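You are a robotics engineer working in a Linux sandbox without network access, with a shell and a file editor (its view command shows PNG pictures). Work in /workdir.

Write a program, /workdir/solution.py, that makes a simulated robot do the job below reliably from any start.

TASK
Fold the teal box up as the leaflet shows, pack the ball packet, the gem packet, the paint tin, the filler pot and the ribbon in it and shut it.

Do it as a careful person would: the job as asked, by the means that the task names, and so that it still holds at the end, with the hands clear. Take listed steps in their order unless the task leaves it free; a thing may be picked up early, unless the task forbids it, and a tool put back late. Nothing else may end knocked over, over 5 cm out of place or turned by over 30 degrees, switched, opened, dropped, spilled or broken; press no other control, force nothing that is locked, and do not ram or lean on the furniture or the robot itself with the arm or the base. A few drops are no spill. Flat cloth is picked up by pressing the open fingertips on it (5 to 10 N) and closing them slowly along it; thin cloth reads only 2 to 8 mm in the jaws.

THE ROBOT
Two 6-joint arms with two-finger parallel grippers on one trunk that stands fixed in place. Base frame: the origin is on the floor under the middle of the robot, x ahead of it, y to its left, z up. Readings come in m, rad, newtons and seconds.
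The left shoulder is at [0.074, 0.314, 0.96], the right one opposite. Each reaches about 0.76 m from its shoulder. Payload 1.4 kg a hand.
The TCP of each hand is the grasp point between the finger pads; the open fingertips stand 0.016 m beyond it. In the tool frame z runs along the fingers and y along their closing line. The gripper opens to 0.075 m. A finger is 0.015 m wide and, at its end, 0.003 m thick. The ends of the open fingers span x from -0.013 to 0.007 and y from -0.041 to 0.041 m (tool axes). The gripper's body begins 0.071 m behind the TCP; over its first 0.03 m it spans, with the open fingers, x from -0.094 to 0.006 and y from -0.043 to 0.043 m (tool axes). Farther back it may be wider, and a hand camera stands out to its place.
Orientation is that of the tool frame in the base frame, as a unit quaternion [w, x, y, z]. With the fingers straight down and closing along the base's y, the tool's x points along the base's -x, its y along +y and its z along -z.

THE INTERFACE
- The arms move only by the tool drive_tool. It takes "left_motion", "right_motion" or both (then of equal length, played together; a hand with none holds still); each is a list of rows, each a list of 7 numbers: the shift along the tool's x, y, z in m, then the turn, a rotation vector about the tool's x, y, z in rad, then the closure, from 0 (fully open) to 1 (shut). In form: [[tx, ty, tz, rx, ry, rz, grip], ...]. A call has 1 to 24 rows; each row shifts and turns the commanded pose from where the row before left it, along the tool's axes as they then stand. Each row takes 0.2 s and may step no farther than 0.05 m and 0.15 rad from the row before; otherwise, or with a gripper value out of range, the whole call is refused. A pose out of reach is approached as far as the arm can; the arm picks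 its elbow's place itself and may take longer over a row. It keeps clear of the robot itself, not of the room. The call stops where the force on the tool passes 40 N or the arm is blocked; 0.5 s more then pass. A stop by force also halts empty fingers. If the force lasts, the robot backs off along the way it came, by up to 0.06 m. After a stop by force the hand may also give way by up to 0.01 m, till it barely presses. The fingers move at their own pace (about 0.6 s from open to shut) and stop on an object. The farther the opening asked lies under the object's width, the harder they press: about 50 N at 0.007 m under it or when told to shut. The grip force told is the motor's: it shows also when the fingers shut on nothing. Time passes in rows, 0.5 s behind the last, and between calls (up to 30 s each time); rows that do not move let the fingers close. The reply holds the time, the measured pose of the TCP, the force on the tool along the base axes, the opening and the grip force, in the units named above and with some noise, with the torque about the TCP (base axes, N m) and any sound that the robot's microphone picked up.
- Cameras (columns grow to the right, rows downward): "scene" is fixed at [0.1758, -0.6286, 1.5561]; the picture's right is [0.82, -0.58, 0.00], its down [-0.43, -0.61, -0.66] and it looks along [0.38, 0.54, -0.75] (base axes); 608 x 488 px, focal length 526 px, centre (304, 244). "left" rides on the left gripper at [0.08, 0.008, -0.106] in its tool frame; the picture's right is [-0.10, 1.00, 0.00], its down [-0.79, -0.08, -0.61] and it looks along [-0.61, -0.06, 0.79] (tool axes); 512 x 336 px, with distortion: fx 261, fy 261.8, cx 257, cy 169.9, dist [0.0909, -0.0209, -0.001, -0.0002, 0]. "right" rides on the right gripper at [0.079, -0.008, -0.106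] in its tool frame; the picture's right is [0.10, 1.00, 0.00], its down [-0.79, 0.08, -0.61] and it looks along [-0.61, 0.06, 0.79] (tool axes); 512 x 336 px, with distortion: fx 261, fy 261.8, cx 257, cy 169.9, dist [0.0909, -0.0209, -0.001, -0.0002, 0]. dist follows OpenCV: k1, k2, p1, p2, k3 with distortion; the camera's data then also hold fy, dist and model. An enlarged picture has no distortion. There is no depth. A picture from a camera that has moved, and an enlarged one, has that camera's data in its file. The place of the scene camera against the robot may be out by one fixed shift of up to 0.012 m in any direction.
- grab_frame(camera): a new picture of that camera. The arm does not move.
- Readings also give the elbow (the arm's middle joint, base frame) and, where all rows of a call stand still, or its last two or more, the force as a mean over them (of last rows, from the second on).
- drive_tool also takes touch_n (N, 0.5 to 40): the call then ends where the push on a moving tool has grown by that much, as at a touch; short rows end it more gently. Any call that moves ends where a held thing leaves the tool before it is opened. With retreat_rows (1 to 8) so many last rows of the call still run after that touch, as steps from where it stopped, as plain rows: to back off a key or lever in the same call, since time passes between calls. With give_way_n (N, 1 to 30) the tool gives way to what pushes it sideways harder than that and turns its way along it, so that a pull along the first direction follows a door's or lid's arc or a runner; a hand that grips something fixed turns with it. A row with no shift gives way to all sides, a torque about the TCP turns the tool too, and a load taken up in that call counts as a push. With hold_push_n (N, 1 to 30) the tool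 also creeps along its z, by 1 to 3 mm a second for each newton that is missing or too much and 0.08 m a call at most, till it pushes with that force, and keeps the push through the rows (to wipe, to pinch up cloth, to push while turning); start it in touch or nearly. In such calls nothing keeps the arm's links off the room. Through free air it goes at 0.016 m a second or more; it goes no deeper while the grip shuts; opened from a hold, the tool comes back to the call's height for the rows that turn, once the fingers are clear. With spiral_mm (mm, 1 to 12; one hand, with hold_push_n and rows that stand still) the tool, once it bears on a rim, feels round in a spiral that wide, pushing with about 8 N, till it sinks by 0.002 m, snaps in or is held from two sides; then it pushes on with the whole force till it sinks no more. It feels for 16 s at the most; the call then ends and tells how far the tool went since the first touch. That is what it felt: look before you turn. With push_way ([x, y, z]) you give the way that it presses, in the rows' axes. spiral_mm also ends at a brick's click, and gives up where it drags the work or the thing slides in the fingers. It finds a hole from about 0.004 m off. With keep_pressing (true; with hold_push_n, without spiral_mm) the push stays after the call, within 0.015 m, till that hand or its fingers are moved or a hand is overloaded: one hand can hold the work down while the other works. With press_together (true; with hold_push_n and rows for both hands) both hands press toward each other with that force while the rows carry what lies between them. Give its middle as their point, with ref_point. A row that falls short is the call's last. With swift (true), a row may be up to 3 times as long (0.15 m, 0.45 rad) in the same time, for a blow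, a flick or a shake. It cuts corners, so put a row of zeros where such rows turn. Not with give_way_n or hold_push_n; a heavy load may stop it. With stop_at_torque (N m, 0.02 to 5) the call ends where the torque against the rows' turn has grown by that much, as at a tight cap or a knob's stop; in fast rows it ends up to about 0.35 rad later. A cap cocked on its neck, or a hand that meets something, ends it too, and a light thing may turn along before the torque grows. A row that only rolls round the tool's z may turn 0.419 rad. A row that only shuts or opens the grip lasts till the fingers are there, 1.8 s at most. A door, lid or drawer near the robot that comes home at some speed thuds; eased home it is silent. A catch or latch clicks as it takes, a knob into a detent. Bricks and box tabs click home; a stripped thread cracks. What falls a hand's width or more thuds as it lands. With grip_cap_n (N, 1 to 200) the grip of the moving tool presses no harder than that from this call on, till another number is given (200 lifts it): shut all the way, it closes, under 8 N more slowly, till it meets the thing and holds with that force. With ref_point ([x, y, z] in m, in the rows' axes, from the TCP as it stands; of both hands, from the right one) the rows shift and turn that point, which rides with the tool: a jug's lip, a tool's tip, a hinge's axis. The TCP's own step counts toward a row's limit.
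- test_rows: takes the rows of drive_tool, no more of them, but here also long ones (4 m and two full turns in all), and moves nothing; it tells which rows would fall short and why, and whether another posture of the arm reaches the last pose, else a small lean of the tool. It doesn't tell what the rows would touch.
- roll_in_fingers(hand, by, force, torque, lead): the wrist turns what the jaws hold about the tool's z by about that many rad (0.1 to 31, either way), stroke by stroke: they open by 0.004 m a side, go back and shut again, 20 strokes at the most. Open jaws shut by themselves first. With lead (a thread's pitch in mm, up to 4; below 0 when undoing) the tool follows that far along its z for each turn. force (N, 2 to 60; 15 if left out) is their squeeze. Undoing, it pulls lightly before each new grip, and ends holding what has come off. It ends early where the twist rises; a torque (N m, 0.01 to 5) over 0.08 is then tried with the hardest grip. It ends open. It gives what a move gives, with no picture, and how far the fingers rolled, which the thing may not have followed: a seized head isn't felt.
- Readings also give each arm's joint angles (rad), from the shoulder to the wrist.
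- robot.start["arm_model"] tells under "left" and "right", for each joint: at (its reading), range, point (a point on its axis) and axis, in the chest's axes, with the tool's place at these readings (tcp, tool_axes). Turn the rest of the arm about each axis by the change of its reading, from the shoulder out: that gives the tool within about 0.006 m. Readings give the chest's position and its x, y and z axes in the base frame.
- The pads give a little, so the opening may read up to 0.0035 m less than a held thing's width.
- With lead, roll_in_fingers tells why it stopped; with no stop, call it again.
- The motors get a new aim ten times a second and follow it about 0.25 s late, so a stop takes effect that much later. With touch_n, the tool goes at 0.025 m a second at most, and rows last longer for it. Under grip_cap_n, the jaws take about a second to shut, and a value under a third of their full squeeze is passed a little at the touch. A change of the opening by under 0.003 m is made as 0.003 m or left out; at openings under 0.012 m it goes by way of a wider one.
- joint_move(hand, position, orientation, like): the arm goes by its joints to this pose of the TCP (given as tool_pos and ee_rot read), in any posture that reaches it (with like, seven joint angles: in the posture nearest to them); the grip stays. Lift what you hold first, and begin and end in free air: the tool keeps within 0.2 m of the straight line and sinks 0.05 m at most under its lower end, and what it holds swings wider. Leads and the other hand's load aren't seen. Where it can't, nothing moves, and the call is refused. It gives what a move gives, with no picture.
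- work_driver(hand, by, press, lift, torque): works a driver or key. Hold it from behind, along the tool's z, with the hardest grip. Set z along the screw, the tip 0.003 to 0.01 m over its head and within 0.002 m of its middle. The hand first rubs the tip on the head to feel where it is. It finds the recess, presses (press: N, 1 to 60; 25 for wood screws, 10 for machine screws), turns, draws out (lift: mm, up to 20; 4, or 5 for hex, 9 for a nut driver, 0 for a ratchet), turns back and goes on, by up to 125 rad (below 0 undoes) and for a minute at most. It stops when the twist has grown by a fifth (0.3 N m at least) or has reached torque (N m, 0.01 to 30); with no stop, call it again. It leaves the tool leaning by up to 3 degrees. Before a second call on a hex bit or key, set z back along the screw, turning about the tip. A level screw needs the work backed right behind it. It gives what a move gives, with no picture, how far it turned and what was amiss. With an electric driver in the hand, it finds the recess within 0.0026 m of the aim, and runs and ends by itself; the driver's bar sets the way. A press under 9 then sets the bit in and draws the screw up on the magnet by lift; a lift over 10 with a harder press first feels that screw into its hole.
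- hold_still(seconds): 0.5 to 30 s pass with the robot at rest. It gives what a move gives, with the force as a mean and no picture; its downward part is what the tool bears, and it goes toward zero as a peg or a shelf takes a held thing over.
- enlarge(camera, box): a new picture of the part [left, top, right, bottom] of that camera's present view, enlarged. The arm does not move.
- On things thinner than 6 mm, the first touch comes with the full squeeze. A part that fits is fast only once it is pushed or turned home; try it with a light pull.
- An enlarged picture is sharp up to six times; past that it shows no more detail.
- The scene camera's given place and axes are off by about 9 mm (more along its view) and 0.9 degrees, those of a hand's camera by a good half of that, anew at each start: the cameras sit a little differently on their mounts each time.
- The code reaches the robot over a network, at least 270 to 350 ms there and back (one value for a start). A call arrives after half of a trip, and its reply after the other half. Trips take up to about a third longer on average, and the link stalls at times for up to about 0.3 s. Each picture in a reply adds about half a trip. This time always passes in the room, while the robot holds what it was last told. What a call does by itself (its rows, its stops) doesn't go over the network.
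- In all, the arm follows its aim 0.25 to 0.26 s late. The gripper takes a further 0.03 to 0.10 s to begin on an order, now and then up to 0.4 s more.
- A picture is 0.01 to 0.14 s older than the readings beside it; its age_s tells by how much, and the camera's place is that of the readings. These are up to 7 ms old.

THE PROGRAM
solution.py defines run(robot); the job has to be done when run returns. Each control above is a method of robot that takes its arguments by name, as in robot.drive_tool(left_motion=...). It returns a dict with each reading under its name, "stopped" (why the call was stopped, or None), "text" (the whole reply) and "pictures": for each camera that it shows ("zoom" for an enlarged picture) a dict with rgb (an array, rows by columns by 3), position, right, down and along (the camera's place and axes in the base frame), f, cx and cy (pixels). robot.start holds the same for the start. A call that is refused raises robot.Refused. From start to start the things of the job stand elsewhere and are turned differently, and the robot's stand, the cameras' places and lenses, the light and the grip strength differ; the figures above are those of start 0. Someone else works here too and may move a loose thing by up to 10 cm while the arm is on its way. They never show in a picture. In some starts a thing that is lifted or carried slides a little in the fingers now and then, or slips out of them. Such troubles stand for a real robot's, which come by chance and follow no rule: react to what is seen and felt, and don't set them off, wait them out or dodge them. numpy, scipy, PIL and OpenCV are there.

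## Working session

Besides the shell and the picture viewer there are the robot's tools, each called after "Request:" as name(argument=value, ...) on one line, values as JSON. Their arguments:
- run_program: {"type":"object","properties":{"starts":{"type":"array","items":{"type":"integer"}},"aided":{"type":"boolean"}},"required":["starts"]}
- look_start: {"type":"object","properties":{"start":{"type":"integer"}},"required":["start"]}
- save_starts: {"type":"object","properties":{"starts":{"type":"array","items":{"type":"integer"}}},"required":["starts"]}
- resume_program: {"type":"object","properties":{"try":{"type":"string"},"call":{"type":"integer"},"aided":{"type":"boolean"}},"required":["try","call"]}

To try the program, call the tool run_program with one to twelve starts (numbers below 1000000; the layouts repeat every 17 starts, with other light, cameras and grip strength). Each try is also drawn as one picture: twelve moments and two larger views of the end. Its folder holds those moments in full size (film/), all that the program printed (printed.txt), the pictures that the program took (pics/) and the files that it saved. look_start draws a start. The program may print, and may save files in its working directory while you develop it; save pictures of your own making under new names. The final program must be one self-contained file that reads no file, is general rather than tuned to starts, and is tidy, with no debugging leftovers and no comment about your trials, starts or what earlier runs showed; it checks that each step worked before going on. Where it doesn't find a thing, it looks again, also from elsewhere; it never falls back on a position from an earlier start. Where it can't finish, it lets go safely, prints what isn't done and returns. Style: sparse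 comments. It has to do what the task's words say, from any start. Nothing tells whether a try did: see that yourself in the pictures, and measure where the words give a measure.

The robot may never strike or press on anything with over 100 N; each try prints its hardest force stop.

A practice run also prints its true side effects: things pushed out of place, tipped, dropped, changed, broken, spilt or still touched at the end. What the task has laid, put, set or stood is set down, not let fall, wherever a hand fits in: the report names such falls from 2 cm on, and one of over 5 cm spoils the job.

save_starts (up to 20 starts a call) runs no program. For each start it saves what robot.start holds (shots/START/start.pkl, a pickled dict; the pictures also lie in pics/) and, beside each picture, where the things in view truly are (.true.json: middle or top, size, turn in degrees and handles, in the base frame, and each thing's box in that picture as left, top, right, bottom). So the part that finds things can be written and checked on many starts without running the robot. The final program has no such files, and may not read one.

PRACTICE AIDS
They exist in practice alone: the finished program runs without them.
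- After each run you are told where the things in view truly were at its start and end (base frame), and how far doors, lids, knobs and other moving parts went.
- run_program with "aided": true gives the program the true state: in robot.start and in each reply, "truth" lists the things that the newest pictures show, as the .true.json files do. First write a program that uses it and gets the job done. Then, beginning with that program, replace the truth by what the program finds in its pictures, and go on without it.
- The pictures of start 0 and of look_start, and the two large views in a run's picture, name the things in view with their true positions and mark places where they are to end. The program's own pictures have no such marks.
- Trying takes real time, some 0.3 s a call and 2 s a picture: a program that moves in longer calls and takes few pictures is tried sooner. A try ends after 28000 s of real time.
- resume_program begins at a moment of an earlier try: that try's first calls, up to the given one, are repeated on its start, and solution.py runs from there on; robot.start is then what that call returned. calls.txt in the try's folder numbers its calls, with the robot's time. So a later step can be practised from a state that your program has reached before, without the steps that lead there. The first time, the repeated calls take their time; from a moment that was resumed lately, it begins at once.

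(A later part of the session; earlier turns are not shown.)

```bash
cd /workdir; ls runs | tail -60 | tr '\n' ' '; ls old; ls /tmp/*.py | tr '\n' ' '; for r in runs/08[1235]_*; do echo $r; sed -n '/== 10/,$p' $r/out.txt | grep -v " tuck \| lag " | cut -c1-150 | head -40; done | head -150
```

```text
080_start57 080_start58 080_start59 080_start60 080_start61 080_start62 080_start64 080_start67 080_start69 081_start62 082_start62 083_start62 084_start70 084_start71 084_start72 084_start73 084_start74 084_start77 084_start79 084_start80 084_start82 084_start83 084_start84 084_start85 085_start80 086_start102 086_start103 086_start105 086_start107 086_start109 086_start110 086_start111 086_start112 086_start114 086_start115 086_start116 086_start117 087_start114 088_start120 088_start121 088_start122 088_start123 088_start124 088_start125 088_start130 088_start135 089_start120 090_start122 091_start136 091_start137 091_start138 091_start139 091_start140 091_start141 091_start142 091_start143 091_start144 091_start145 091_start146 091_start147 cal0.py
cal1.py
cal2.py
dev_cal.py
dev_ear.py
dev_front.py
dev_lid.py
dev_motion.py
dev_pinch.py
dev_shut.py
dev_start.py
exp.py
final_091.py
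fit0.py
fitcol.py
lag.py
lag2.py
mkstart.py
ortho.py
outline.py
rect2.py
rectleaf.py
src1
src2
src_074
src_074b
src_075
src_079
src_080
src_084
src_086
src_088
src_091
src_ctx7
src_ctx8
src_ctx9
stiff.py
/tmp/a.py /tmp/bx.py /tmp/c.py /tmp/c1.py /tmp/c2.py /tmp/chk.py /tmp/col.py /tmp/d.py /tmp/dev_start.py /tmp/e.py /tmp/e2.py /tmp/ear.py /tmp/ed.py /tmp/ends.py /tmp/ends2.py /tmp/f.py /tmp/fc.py /tmp/fin.py /tmp/g.py /tmp/g2.py /tmp/h.py /tmp/h1.py /tmp/h2.py /tmp/ih.py /tmp/ih2.py /tmp/ih3.py /tmp/it.py /tmp/it2.py /tmp/it3.py /tmp/kb.py /tmp/lay.py /tmp/ln.py /tmp/ln2.py /tmp/ln3.py /tmp/mkset.py /tmp/mv.py /tmp/new.py /tmp/op.py /tmp/p.py /tmp/p1.py /tmp/p2.py /tmp/p3.py /tmp/p4.py /tmp/pk.py /tmp/q.py /tmp/r1.py /tmp/reg.py /tmp/reg2.py /tmp/rl.py /tmp/s.py /tmp/s1.py /tmp/s2.py /tmp/s3.py /tmp/s4.py /tmp/s5.py /tmp/s6.py /tmp/set.py /tmp/slots.py /tmp/sr.py /tmp/st.py /tmp/t1.py /tmp/t2.py /tmp/t2r.py /tmp/t3.py /tmp/t4.py /tmp/tg.py /tmp/tk.py /tmp/tk2.py /tmp/tk3.py /tmp/tm.py /tmp/tq.py /tmp/tt.py /tmp/v.py /tmp/wood.py /tmp/x.py /tmp/x1.py /tmp/x2.py /tmp/x3.py runs/081_start62
== 10 shutting the lid #698 t=1486
 look #701 l n289 0.87 T(0.368 -0.124 0) e(-5 -4 0.1 z-1.9) top 80/84 inner 99/95
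  #708 steady [-43.2  77.5  51.6] T(0.369 -0.130 0) top 84 inner 95 nbe 87 fbe 87
 look #710 r n73 0.83 T(0.369 -0.130 0) e(-14 -7 0.0 z-0.7) top 80/84 inner 99/95 flap 73/68
 look #720 r n113 0.88 T(0.371 -0.132 1) e(-16 -5 -0.3 z-0.0) top 80/84 inner 99/95 back 24/? lid 3/-0 flap 65/62
  #720 prop T(0.371 -0.132 1) top 84 inner 95 flap 62 nw 93 fw 91
 look #723 r n88 0.86 T(0.371 -0.132 1) e(-11 -5 -0.7 z0.4) top 80/84 inner 99/95 back 25/28
 look #726 r n187 0.85 T(0.371 -0.132 1) e(-12 1 -0.6 z-1.4) top 80/84 inner 99/95 lid 3/-0
 look #771 r n166 0.82 T(0.371 -0.132 1) e(-12 -6 -0.6 z-0.8) top 80/84 inner 99/95 back 89/88 lid 91/94 flap 54/86
 look #771 r n198 0.85 T(0.371 -0.132 1) e(-11 -5 -0.6 z-1.6) top 80/84 inner 99/95 lid 92/94 flap 89/86
== end #773 t=1648 T(0.371 -0.132 1) back 88 lid 94 near 90 nbe 90 nw 91 fbe 90 fw 90
runs/082_start62
== 10 shutting the lid #698 t=1486
  #708 steady [-41.8  78.2  51.3] T(0.369 -0.130 0) top 84 inner 95 nbe 87 fbe 87
 look #720 r n116 0.90 T(0.370 -0.131 1) e(-16 -6 -0.2 z0.1) top 80/84 inner 99/95 back 24/? lid 3/-0 flap 65/62
  #720 prop T(0.370 -0.131 1) top 84 inner 95 flap 62 nw 93 fw 91
 look #794 r n198 0.88 T(0.368 -0.134 0) e(-9 -6 -0.2 z-1.4) top 80/85 inner 99/94 back 89/88 lid 91/93 flap 56/87
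 look #794 r n195 0.88 T(0.368 -0.134 0) e(-10 -5 -0.2 z-1.4) top 80/85 inner 99/94 lid 92/93
== end #796 t=1676 T(0.368 -0.134 0) back 88 lid 93 near 90 nbe 90 nw 92 fbe 90 fw 90
runs/083_start62
== 10 shutting the lid #698 t=1486
  #708 steady [-42.3  78.1  51.5] T(0.368 -0.130 1) top 84 inner 95 nbe 87 fbe 87
 look #720 r n116 0.88 T(0.369 -0.131 1) e(-15 -5 0.1 z0.2) top 80/84 inner 99/95 back 23/? lid 4/-0 flap 64/62
  #720 prop T(0.369 -0.131 1) top 84 inner 95 flap 62 nw 93 fw 91
 look #771 r n169 0.83 UNSHOWN T(0.369 -0.132 1) e(-10 -6 -0.4 z-1.1) top 80/84 inner 99/95 back 89/88 lid 91/94 flap 53/86
 look #771 r n199 0.85 T(0.369 -0.132 1) e(-10 -5 -0.3 z-1.7) top 80/84 inner 99/95 lid 92/94 flap 89/86
== end #773 t=1649 T(0.369 -0.132 1) back 88 lid 94 near 90 nbe 90 nw 91 fbe 90 fw 90
runs/085_start80
== 10 shutting the lid #806 t=1867
 look #809 r n207 0.78 T(0.406 -0.066 -1) e(1 -8 -0.4 z0.0) back 52/? lid 50/53 flap 29/29
 look #809 r n76 0.40 BAD T(0.406 -0.066 -1) e(143 -73 -0.1 z-0.0) lid 69/53 flap 89/29
  #821 steady [-42.   77.9  51.6] T(0.406 -0.072 0) top 81 inner 98 nbe 88 nw 89
 look #824 r n247 0.75 T(0.406 -0.072 0) e(3 -8 -0.9 z-1.2) back 50/? lid 52/? flap 32/29
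 look #824 r n125 0.68 T(0.406 -0.072 0) e(2 -9 -0.7 z-0.2) lid 91/? flap 89/29
  #830 root T(0.406 -0.072 0) top 81 inner 98 back 84 lid 60 nbe 89 fbe 89
  #832 slid T(0.406 -0.072 0) top 81 inner 98 lid 68 flap 29 nw 89 fw 90
 look #876 r n276 0.84 T(0.409 -0.122 -3) e(1 -9 -0.5 z0.5) back 45/? lid 58/52 flap 27/29 near 87/90
 look #876 r n75 0.41 BAD T(0.409 -0.122 -3) e(141 -76 -0.0 z-0.0) lid 72/52 flap 89/29
Trouble with shutting the lid: the lid doesn't stay shut
  #889 steady [-42.2  77.6  49.7] T(0.409 -0.126 -2) top 82 inner 98 nbe 88 nw 89
 look #892 r n247 0.80 T(0.409 -0.126 -2) e(2 -8 -1.4 z-0.8) back 48/? lid 53/? flap 32/29
 look #892 r n125 0.68 T(0.409 -0.126 -2) e(1 -9 -1.1 z-0.3) lid 92/? flap 89/29
  #898 root T(0.409 -0.126 -2) top 82 inner 98 back 84 lid 59 nbe 89 fbe 89
  #900 slid T(0.409 -0.126 -2) top 82 inner 98 lid 67 flap 29 nw 89 fw 90
 look #942 r n261 0.78 T(0.414 -0.181 -4) e(-0 -8 -0.6 z0.3) back 45/? lid 59/54 flap 28/30 near 87/90 fw 86/90
 look #942 r n129 0.70 T(0.414 -0.181 -4) e(-1 -8 -0.5 z-0.5) lid 92/54 flap 89/30
Trouble with shutting the lid: the lid doesn't stay shut
  #955 steady [-42.8  79.5  49.4] T(0.414 -0.183 -3) top 82 inner 98 nbe 88 nw 88
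 look #958 r n151 0.67 UNSHOWN T(0.414 -0.183 -3) e(-0 -7 -1.1 z-0.9) back 51/? lid 49/? flap 54/30
 look #958 r n126 0.70 T(0.414 -0.183 -3) e(-1 -8 -1.1 z-0.3) lid 92/? flap 89/30
 look #959 s n152 0.95 UNSHOWN T(0.414 -0.183 -3) e(-3 -4 -0.6 z-0.7) back 50/? lid 58/? flap 57/30 far 93/89
 look #961 r n162 0.66 UNSHOWN T(0.414 -0.183 -3) e(-1 -6 -1.0 z-0.4) back 52/? lid 48/? flap 54/30
 look #961 r n135 0.69 T(0.414 -0.183 -3) e(-1 -7 -0.9 z-0.5) lid 92/? flap 89/30 far 93/89
 look #962 s n182 0.97 UNSHOWN T(0.414 -0.183 -3) e(-3 -2 -0.7 z-2.6) back 50/? lid 56/? flap 31/30 far 93/89
Trouble with shutting the lid: the box can't be made out
 look #971 r n163 0.67 UNSHOWN T(0.414 -0.183 -3) e(-1 -7 -0.9 z-0.1) back 52/50 lid 48/54 flap 49/30
 look #971 r n134 0.69 T(0.414 -0.183 -3) e(-1 -7 -0.9 z-0.7) back 88/50 lid 92/54 flap 89/30
 look #972 s n185 0.98 UNSHOWN T(0.414 -0.183 -3) e(-3 -3 -0.6 z-1.6) back 49/50 lid 56/54 flap 29/30
 look #974 r n165 0.67 UNSHOWN T(0.414 -0.183 -3) e(-1 -8 -1.1 z-0.1) back 52/50 lid 48/54 flap 50/30
 look #974 r n134 0.69 T(0.414 -0.183 -3) e(-1 -8 -1.1 z-0.5) back 88/50 lid 92/54 flap 89/30
 look #975 s n184 0.98 UNSHOWN T(0.414 -0.183 -3) e(-3 -3 -0.6 z-1.3) back 50/50 lid 56/54 flap 28/30
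Trouble with shutting the lid: the box can't be made out
 look #981 r n165 0.67 UNSHOWN T(0.414 -0.183 -3) e(-1 -7 -1.0 z0.1) back 52/50 lid 48/54 flap 51/30
 look #981 r n135 0.69 T(0.414 -0.183 -3) e(-2 -7 -0.9 z-0.7) back 88/50 lid 92/54 flap 89/30
 look #982 s n184 0.98 UNSHOWN T(0.414 -0.183 -3) e(-3 -3 -0.6 z-1.6) back 50/50 lid 56/54 flap 33/30
 look #984 r n166 0.67 UNSHOWN T(0.414 -0.183 -3) e(-1 -8 -1.0 z0.2) back 52/50 lid 47/54 flap 52/30
 look #984 r n137 0.70 T(0.414 -0.183 -3) e(-1 -7 -0.9 z-0.8) back 88/50 lid 92/54 flap 89/30
 look #985 s n185 0.98 UNSHOWN T(0.414 -0.183 -3) e(-3 -3 -0.6 z-1.8) back 49/50 lid 56/54 flap 28/30
```

```bash
cd /workdir && cmp solution.py old/final_091.py && echo same && diff -rq src old/src_091; wc -l solution.py && cat src/i_shut.py
```

```text
same
2137 solution.py


class Closer(Packer):
    """Shuts the lid with the right hand while the left one steadies the box."""

    LID = "back", "lid", "flap"

    def steady(self):
        """The left hand holds the box down with the front wall's top edge in the gap between its fingers."""
        def pose(y, z):
            return self.astride([-0.045, y, z], 58, 0.013, 1)

        for _ in range(3):
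            self.hover(self.left, lambda: pose(0.125, 0.095), 0.013)
            self.move(self.left, pose(0.098, 0.051), settle=2)
            self.move(self.left, pose(0.084, 0.051), speed=0.03, settle=1)
            self.move(self.left, pose(0.084, 0.038), speed=0.03)
            self.move(self.left, pose(0.085, 0.042), force=-9 * Z - Y)
            say('steady', (apply(inv(self.box.pose) @ self.left.pose, TIP) * 1e3))
            if self.left.pose[2, 3] > self.left.want[2, 3] - 0.012:
                return
            self.unsteady()
        raise Trouble("the box can't be steadied")

    def unsteady(self):
        self.move(self.left, self.left.want)
        self.move(self.left, raised(backed(self.left.want, 0.04), 0.015))

    def prop(self):
        """Lifts the lid by its flap so that it stays off the table, in line with the back wall and with the flap half folded."""
        def pose(angles):
            grip = tool([np.sin(lean * RAD), np.cos(lean * RAD), 0], -X, np.array([0.025, -0.325, 0]))
            return self.box.folded(dict(zip(self.LID, angles))).frames["flap"] @ grip

        def now():
            return [self.box.fold[name] for name in self.LID]

        for _ in range(4):
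            back, lid, flap = now()
            if back + 0.75 * lid > 15 and flap < 74:
                return
            goal = 84, 0, np.interp(flap, (50, 66, 72, 93), (66, 66, 52, 35))
            for lean in (15, 22, 30, 38):
                if min(self.right.ease(T) for T in (backed(pose(now()), 0.06), pose(now()), pose(goal))) > 0.07:
                    break
            self.hover(self.right, lambda: backed(pose(now()), 0.06), 0.04)
            self.move(self.right, pose(now()), settle=1)
            start, end = now(), (max(30, back), 0.25 * lid, 62)
            self.unsure = {"back": (0, end[0] + 15), "lid": (min(lid, 0) - 3, lid + 5), "flap": (40, 95)}
            self.grip(self.right, 0.015)
            self.seize()
            self.move(self.right, list(map(pose, np.linspace(start, goal, 10))), force=-2 * Y, speed=0.1)
            self.wait(5)
            self.move(self.right, list(map(pose, np.linspace(goal, end, 8))), speed=0.1)
            self.let_go(0.04, 0.06)
            self.box = self.box.folded(dict(zip(self.LID, end)))
            self.see(self.right)
        raise Trouble("the lid can't be set up for shutting")

    def on_lid(self, back, lid, tilt, depth=22):
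        """The open right hand whose rear finger pushes the lid: by its edge while that is low, then on its outer face."""
        panel = Box(np.eye(4), {"back": back, "lid": lid}).frames["lid"]
        if back + lid < 90 - tilt:
            point = apply(panel, [0, -0.3034, -CARD / 2]) - rot(X * tilt * RAD) @ Z * depth / 1000
        else:
            point = apply(panel, [0, depth / 1000 - 0.3024, -CARD / 2])
        return self.astride(point, -tilt, OPENING, -1, self.lean)

    def tucking(self, lid, tilt, flap, lever, slack=0):
        """Pose and opening of the right hand with one finger on the flap and the other on the lid, or slack from it."""
        frames = Box(np.eye(4), {"back": 85, "lid": lid, "flap": flap}).frames
        point = apply(frames["flap"], [0.01, -0.3024 - lever / 1000, -CARD / 2])
        normal, across = frames["lid"][:3, 2], rot(X * tilt * RAD) @ -Y
        width = (apply(frames["lid"], [0, -0.25, -CARD / 2]) - point) @ normal / (across @ normal)
        width = min(OPENING, width + slack / 1000)
        return self.astride(point, -tilt, width, 1, self.lean), width

    def pushing(self, back, lid):
        slopes = 109, 124, 134, 144, 151
        tilt, depth = (np.interp(back + lid, slopes, values) for values in ((35, 30, 22, 12, 5), (22, 25, 30, 32, 35)))
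        return self.on_lid(back, lid, tilt, depth)

    @property
    def slope(self):
        return self.box.fold["back"] + self.box.fold["lid"]

    def lose_lid(self):
        """From here on the lid may stand anywhere, with its flap free or tucked in."""
        self.box = self.box.folded({"back": 60, "lid": 45})
        self.unsure = {"back": (15, 92), "lid": (-4, 90), "flap": (15, 100)}
        self.rivals = [({"back": 88, "flap": 89, "near wing": 89, "far wing": 89}, {"lid": (70, 96)})]

    def held_up(self, limit):
        lag = self.right.pose[2, 3] - self.right.want[2, 3]
        say('lag', lag)
        return lag > limit

    def overhead(self):
        return raised(self.tucking(71, -9, 114, 25)[0], 0.02)

    def mend_ears(self):
        """Twists a back ear in again that stands out after the packing."""
        self.go(self.right, self.overhead(), OPENING)
        ears = [side + " back ear" for side in SIDES]
        for name in ears:
            self.unsure = {name: (50, 100)}
            self.look(self.right)
            self.unsure = {}
        for name in ears:
            if self.box.fold[name] < 78:
                self.ear(name, 78, 110)

    def swing_lid(self):
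        def behind():
            return self.pushing(self.box.fold["back"], self.box.fold["lid"]) @ frame(None, -0.015 * Y)

        # the flap is tucked by what is seen from where the hand then is, as the arm's errors change with its posture
        self.hover(self.right, self.overhead, OPENING)
        from_above = self.box.pose
        self.hover(self.right, lambda: backed(behind(), 0.06), OPENING)
        self.move(self.right, behind(), speed=0.08, settle=1)
        back, lid = self.box.fold["back"], max(0, self.box.fold["lid"])
        way = [(angle, lid) for angle in np.arange(89, back, -10)[::-1]] + [(89, angle) for angle in np.arange(62, lid, -9)[::-1]]
        self.lose_lid()
        self.move(self.right, [self.pushing(*angles) for angles in way], speed=0.08, settle=1)
        if gap(from_above, self.box.pose)[0] < 0.016:
            self.box = self.box.moved(from_above)

    def shove_lid(self):
        """A lid that has sprung open is too bent to take the back wall along, so shut fingers push at its root first."""
        def pose(back, lid, lever, width=0.0):
            panel = Box(np.eye(4), {"back": back, "lid": lid}).frames["lid"]
            tilt = np.interp(back + lid, (60, 100), (55, 35))
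            return self.astride(apply(panel, [0, -0.1397 - lever, -0.004]), -tilt, width, -1, self.lean)

        back, lid = self.box.fold["back"], min(self.box.fold["lid"], 62)
        behind = pose(back, lid, 0.015) @ frame(None, -0.02 * Y)
        self.go(self.right, backed(behind, 0.06), 0)
        self.move(self.right, behind, speed=0.08, settle=1)
        self.lose_lid()
        self.move(self.right, [pose(angle, lid, 0.015) for angle in np.linspace(back, 92, 5)], speed=0.05, settle=1)
        say('root')
        self.move(self.right, [pose(91, max(lid, 56), 0.04), pose(89, 64, 0.08), pose(89, 64, 0.128)], speed=0.05, settle=1)
        say('slid')
        widths = list(np.linspace(0, OPENING, 6))
        self.move(self.right, [pose(89, 64, 0.128, width) for width in widths], widths)

    def curl(self, steps):
        for step in steps:
            pose, width = self.tucking(*step)
            self.move(self.right, [pose] * 2, width, -1.5 * Y * (step[2] > 90), speed=0.04, settle=2)
            say('tuck', step)

    def tuck(self):
        """Curls the flap under, so that it enters behind the front wall as the lid comes down."""
        for more, afresh in ((0, True), (8, False), (16, False), (10, True), (20, False)):
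            if afresh:
                self.move(self.right, self.pushing(89, 62), speed=0.04)
                self.curl([(66, 0, 66, 34), (67, -4, 83, 28), (69, -7, 100, 25), (71, -9, 114 + more, 25), (74, -10, 117 + more, 24)])
            else:
                # a flap that has landed on the wall stays there till it is shoved off
                self.curl([(78, -10, flap, 27, 12) for flap in (75, 95, 110, 117 + more)])
            self.curl([(78, -10, 117 + more, 24), (82, -10, 116 + more, 20)])
            if more or not self.held_up(0.007):
                self.curl([(84, -10, 113, 18)])
                self.move(self.right, self.on_lid(89, 80, -5, 52), OPENING, speed=0.04, settle=1)
                self.move(self.right, self.on_lid(89, 85, 10, 52), speed=0.04)
                if not self.held_up(0.007):
                    return
            self.move(self.right, self.on_lid(89, 75, -10, 52), OPENING, speed=0.04, settle=1)
        raise Trouble("the flap doesn't go in")

    def press(self):
        for step in ((89, 87, 15), (90, 90, 15), (90, 92, 15)):
            self.move(self.right, self.on_lid(*step, 52), speed=0.04, settle=1)
            if self.held_up(0.015):
                raise Trouble("the lid doesn't go down")
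        self.wait(15)
        self.move(self.right, raised(self.right.want, 0.09), speed=0.04)

    def choose_lean(self):
        """The hand leans outwards as far as the arm's length asks for."""
        def key_poses(lean):
            self.lean = lean
            curls = (66, 0, 66, 34), (71, -9, 114, 25), (78, -10, 125, 27, 12), (82, -10, 116, 20)
            poses = [self.pushing(25, 0), self.pushing(89, 10), self.pushing(89, 62), self.on_lid(89, 75, -10, 52)]
            return poses + [(self.tucking(*curl)[0], -1.5 * Y) for curl in curls]

        self.lean = self.right.easiest((0, 8, 14, 20), key_poses, 0.1)

    def shut(self):
        hand = self.right
        if self.unsure:
            self.search(hand)
        if self.slope > 175:
            return
        fresh = self.box.fold["lid"] < 38 and self.slope < 100
        if fresh:
            self.bring(self.tray_spot(0.082))
        self.park(hand)
        self.choose_lean()
        self.steady()
        if fresh:
            self.mend_ears()
            self.prop()
            self.swing_lid()
        else:
            self.lose_lid()
            self.search(hand)
            if self.slope < 168:
                self.shove_lid()
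        if self.slope < 168:
            if self.held_up(0.012):
                raise Trouble("the wings don't go in")
            self.tuck()
        else:
            self.go(hand, raised(self.on_lid(89, 81, 10, 52), 0.02), OPENING)
            self.lose_lid()
        self.press()
        self.unsteady()
        self.park(self.left, TABLE + 0.11)
        self.search(hand)
        if self.slope < 175:
            raise Trouble("the lid doesn't stay shut")
```

```bash
cd /workdir && cat src/j_run.py && cat mk.py && ls runs | tail -30
```

```text
class Job(Closer):
    def steps(self):
        return [("finding the box", self.survey),
                ("the side walls", self.sides),
                ("gauging the left arm", self.gauge_left),
                ("the ears", self.ears),
                ("the front wall", self.front),
                ("the wall's top", self.top),
                ("the inner wall", self.tray),
                ("the back wall", self.back),
                ("the wings and the flap", self.wings),
                ("packing", self.pack),
                ("shutting the lid", self.shut)]

    def withdraw(self):
        """Lets go and lifts both hands clear."""
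        waiting = list(self.hands)
        for hand in self.hands[::-1] * 3:
            if hand in waiting:
                try:
                    if apply(hand.want, TIP)[2] < self.clear_height():
                        self.travel(hand, hand.want, min(OPENING, hand.opening + 0.02))
                    self.park(hand)
                    waiting.remove(hand)
                except Trouble as trouble:
                    print(f"The {hand.name} hand can't withdraw: {trouble}")
        self.drop_hold()

    def attempt(self, name, step):
        for _ in range(5):
            try:
                step()
                return True
            except (Trouble, self.robot.Refused) as trouble:
                print(f"Trouble with {name}: {trouble}")
                self.withdraw()
        return False


def run(robot):
    job = Job(robot)
    steps = job.steps()
    while steps and job.attempt(*steps[0]):
        steps.pop(0)
    job.withdraw()
    print("Not done: " + ", ".join(name for name, _ in steps) if steps else "The box is folded, packed and shut.")
#!/usr/bin/env python3
"""mk.py [-r run state] [-u until] [-v level] [extra.py]: dev build; mk.py final: plain build"""
import sys,glob,base64,zlib,pickle,py_compile
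a=sys.argv[1:]; s=''.join(open(f).read() for f in sorted(glob.glob('/workdir/src/*.py')))
if a!=['final']:
    s+=open('/workdir/dev.py').read()
    while a:
        k=a.pop(0)
        if k=='-r':
            pre=a.pop(0); st=a.pop(0)
            for run in sorted(glob.glob('/workdir/runs/'+pre+'*')):
                if not glob.glob(run+'/state%s.pkl'%st): continue
                b=open(run+'/state%s.pkl'%st,'rb').read()
                s+='RESUME.append(%r)\n'%base64.b64encode(zlib.compress(b)).decode(); print('resume',run,'call',pickle.loads(b)[0])
        elif k=='-u': s+='UNTIL=%s\n'%a.pop(0)
        elif k=='-v': s+='VERBOSE=%s\n'%a.pop(0)
        else: s+=open(k).read()
if a==['final']:
    import re; s=re.sub(r'(?m)^ *say\(.*\n','',s).replace('item.score, ','_, ')
open('/workdir/solution.py','w').write(s); py_compile.compile('/workdir/solution.py',doraise=True)
086_start110
086_start111
086_start112
086_start114
086_start115
086_start116
086_start117
087_start114
088_start120
088_start121
088_start122
088_start123
088_start124
088_start125
088_start130
088_start135
089_start120
090_start122
091_start136
091_start137
091_start138
091_start139
091_start140
091_start141
091_start142
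091_start143
091_start144
091_start145
091_start146
091_start147
```

```bash
cd /workdir && cat src/e_watch.py
```

```text
class Ground:
    """Where the table is free, by the votes of several views."""

    CELL = 0.005
    XS, YS = np.arange(0.15, 0.75, CELL), np.arange(-0.7, 0.4, CELL)

    def __init__(self, views):
        points = np.stack(np.broadcast_arrays(self.XS[:, None], self.YS, TABLE), -1)
        red, _, blue = np.moveaxis([view.rgb for view in views], -1, 0)
        warmth = (red - blue).clip(0) / np.sqrt(red + 10)
        flat = (warmth > 0.55 * np.percentile(warmth, 96)) | (np.array([view.teal for view in views]) > 0.15)
        past_fingers = cv2.erode(np.float32(np.sum(flat, 0) > 1), np.ones((7, 7)))
        seen = free = 0
        for view, mask in zip(views, flat):
            uv = view.project(points)
            steep = (view.eye[2] - TABLE) / np.linalg.norm(points - view.eye, axis=-1)
            vote = steep ** 8 * view.holds(uv) * sample(past_fingers, uv)
            seen, free = seen + vote, free + vote * sample(np.float32(mask), uv)
        self.blocked = cv2.medianBlur(np.float32(free < 0.55 * seen), 3)
        off_table = self.blocked[:, (self.YS > -0.45) & (self.YS < -0.08)].mean(1) > 0.25
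        self.edge = self.XS[off_table & (self.XS < 0.42)].max(initial=0.15) + self.CELL / 2
        self.blocked[self.XS < self.edge + 0.015] = 0

    def spot(self, ideal, support, parts):
        """The spot nearest to the ideal one that is support behind the table's edge and has these rectangles free."""
        def cost(spot):
            x, y = self.XS - spot[0], self.YS - spot[1]
            hits = sum(self.blocked[(x > x0) & (x < x1)][:, (y > y0) & (y < y1)].sum() for x0, x1, y0, y1 in parts)
            overhang = max(0, self.edge + support - spot[0])
            return 0.01 * hits + 30 * overhang + np.hypot(2 * (spot[0] - ideal[0]), spot[1] - ideal[1])

        shifts = itertools.product(np.arange(-0.04, 0.061, self.CELL), np.arange(-0.2, 0.001, self.CELL))
        return (*min((np.add(ideal, shift) for shift in shifts), key=cost), 0.0)


class Watch(Rig):
    """Keeps track of the box."""

    PARKS = {"left": (0.29, 0.48, 0.96), "right": (0.29, -0.48, 0.96)}
    # fingertips (x; y from the box's middle; height), the camera's side, and where the fingers point
    STUDIES = {
        "right": [(0.34, -0.02, 0.19, 180, 0.1, 0), (0.40, 0.03, 0.16, 250, 0, 0.2), (0.33, 0.08, 0.15, 215, 0.2, 0.4),
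                  (0.45, 0.04, 0.13, 170, 0.45, 0), (0.40, 0.04, 0.11, 125, 0, -0.1), (0.38, -0.12, 0.17, 95, 0.1, -0.2),
                  (0.32, -0.13, 0.11, 150, -0.2, -0.2), (0.44, -0.18, 0.12, 190, 0.3, -0.3),
                  (0.36, -0.22, 0.12, 230, -0.3, 0), (0.44, -0.16, 0.15, 275, 0.3, 0.1),
                  (0.35, -0.05, 0.11, 265, -0.35, 0.1), (0.32, -0.06, 0.12, 185, 0, 0.5)],
        "left": [(0.40, 0.24, 0.19, 90, 0.1, -0.35), (0.33, 0.16, 0.16, 130, 0.1, -0.1), (0.45, 0.20, 0.13, 60, 0, -0.3),
                 (0.42, 0.12, 0.12, 175, 0.3, -0.5), (0.32, 0.10, 0.13, 200, 0, -0.2), (0.34, 0.02, 0.15, 160, 0.3, -0.4),
                 (0.40, 0.06, 0.12, 100, 0.35, -0.3), (0.36, 0.24, 0.12, 105, -0.25, -0.1), (0.31, 0.17, 0.11, 170, -0.2, 0),
                 (0.44, 0.28, 0.13, 70, -0.1, -0.6)],
    }

    def __init__(self, robot):
        super().__init__(robot)
        self.box = Box(lying(0.43, -0.25, 0))
        # the range of each crease that has moved unseen, and other states that the box may have sprung to
        self.unsure, self.rivals = {}, []
        self.ground = self.scene_pose = self.home = None

    def scene(self):
        view = View(self.robot.grab_frame(camera="scene")["pictures"]["scene"])
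        view.pose = view.read if self.scene_pose is None else self.scene_pose
        return view

    def clear_height(self):
        """A height that clears the box, wherever its unsure creases stand."""
        ranges = itertools.product(*(np.linspace(low, high, 4) for low, high in self.unsure.values()))
        boxes = [self.box.folded(dict(zip(self.unsure, angles))) for angles in ranges]
        top = max(apply(T, corners)[:, 2].max() for box in boxes for T, corners in zip(box.frames.values(), HULLS))
        return max(TABLE + 0.085, top + (0.02 if self.unsure else 0.035))

    def go(self, hand, pose, width=None, over=None):
        self.travel(hand, pose, width, over or self.clear_height())

    def park(self, hand, over=None):
        pose = tool(-Z, -X, np.array(self.PARKS[hand.name]))
        if gap(pose, hand.want)[0] > 0.01:
            self.go(hand, pose, OPENING, over)

    def levelled(self):
        return self.box.moved(lying(*self.box.spot))

    def look(self, hand):
        """Takes the box's state from this hand's camera, if the picture settles it."""
        view = self.view(hand)
        states = [({}, self.unsure), *self.rivals]
        tried = [(find_box(self.levelled().folded(fold), view, unsure), unsure) for fold, unsure in states]
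        enough = max(fit.merit for fit, _ in tried) - 20
        fits = [fit for fit, unsure in tried if fit.good and fit.merit > enough and all(map(fit.shows, unsure))]
        if fits:
            self.box, self.unsure, self.rivals = max(fits, key=lambda fit: fit.merit).box, {}, []
        return bool(fits)

    def glance(self):
        """Takes the box's rough place from the scene camera."""
        play = LYING * [1, 1, 8, 1, 1, 1]
        fit = find_box(self.levelled(), self.scene(), self.unsure, play, 0.25, 0.8)
        if fit.count > 60 and fit.share > 0.5:
            self.box = self.box.moved(lying(*fit.box.spot))

    def search(self, hand):
        """Looks at the box from several sides until it is seen."""
        for _ in range(2):
            crease = next(reversed(self.unsure), "base")
            middle = apply(self.box.frames[crease], np.r_[PANELS[crease][3].mean(0), 0])
            middle = np.r_[(2 * middle[:2] + self.box.pose[:2, 3]) / 3, self.clear_height() + 0.04]
            for lean, distance in ((0.15, 0.07), (0.4, 0.14), (0.6, 0.08)):
                poses = [tool(-Z - lean * side, side, middle + distance * side) for side in map(heading, np.arange(8) * np.pi / 4)]
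                poses = [T for T in poses if hand.ease(T) > 0.03 and T[0, 3] < self.box.spot[0] + 0.08]
                for pose in sorted(poses, key=lambda T: gap(T, hand.want)[1]):
                    self.go(hand, pose, 0)
                    if self.look(hand):
                        return
            self.glance()
        raise Trouble("the box can't be made out")

    def see(self, hand):
        if not self.look(hand):
            self.search(hand)

    def lies_at(self, spot, leeway):
        shift, turn = gap(self.box.pose, lying(*spot))
        return shift < leeway and turn < 6 * leeway

    def hover(self, hand, pose, width, over=None):
        """Goes to a pose that is a function of the box, and makes sure from there that the box is where it was."""
        for _ in range(5):
            if self.home and not self.lies_at(self.home, 0.03):
                raise Trouble("the box has been moved")
            aimed = pose()
            self.go(hand, aimed, width, over)
            if not self.look(hand):
                before = None if self.unsure else self.box.pose
                self.search(hand)
                if before is not None and gap(before, self.box.pose)[0] < 0.005:
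                    self.go(hand, pose(), width, over)
                    return
            elif gap(aimed, pose())[0] < 0.015:
                return
        raise Trouble("the box doesn't stay in its place")

    def study(self, hand, leeway):
        """Learns the arm's errors from many views of the box; leeway is how well its place is known."""
        views, sightings, spot = [], [], self.box.spot
        for x, y, z, cam, *lean in self.STUDIES[hand.name]:
            point = np.array([x, spot[1] + y, TABLE + z])
            out = unit((point - hand.chain.point[0]) * [1, 1, 0])
            poses = [tool([*lean, -1] + 0.12 * k * out, heading(cam * RAD), point - 0.025 * k * out) for k in range(4)]
            pose = hand.easiest(poses, lambda pose: [pose], 0.03)
            if hand.ease(pose) < 0.03:
                continue
            self.go(hand, pose, OPENING)
            views.append(self.view(hand))
            fit = find_box(self.box, views[-1], None, LOOSE, reaches=(40, 30, 20, 12, 8, 5, 3, 2, 2))
            if fit.good and fit.count > 75:
                sightings.append((views[-1], fit))
                if len(sightings) in (1, 4):
                    self.box = self.box.moved(lying(*hand.calibrate(sightings, spot, leeway)[0]))
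        if len(sightings) < 6:
            raise Trouble("too few views show the box")
        spot, misses = hand.calibrate(sightings, spot, leeway)
        self.box = self.box.moved(lying(*spot))
        if np.sort(misses)[-2] > 0.008:
            hand.errors = hand.PRIOR.copy()
            hand.yield_to_stop()
            raise Trouble("the views of the box disagree")
        for view in views:
            view.pose = hand.camera(view)
        return views

    def survey(self):
        self.park(self.left)
        self.glance()
        views = self.study(self.right, 0.03)
        for x, y, lean in ((0.37, 0.04, 0), (0.48, 0, 0.25), (0.47, -0.15, 0.2), (0.36, -0.3, -0.2)):
            self.go(self.right, tool([lean, 0, -1], -X, np.array([x, y, TABLE + 0.19])))
            views.append(self.view(self.right))
        self.ground = Ground(views)
        view = self.scene()
        fit = find_box(self.box, view, None, LOOSE * [0.4, 0.4, 0.4, 0.1, 0.1, 0.1])
        if fit.good:
            self.scene_pose = self.box.pose @ inv(fit.box.pose) @ view.pose
```

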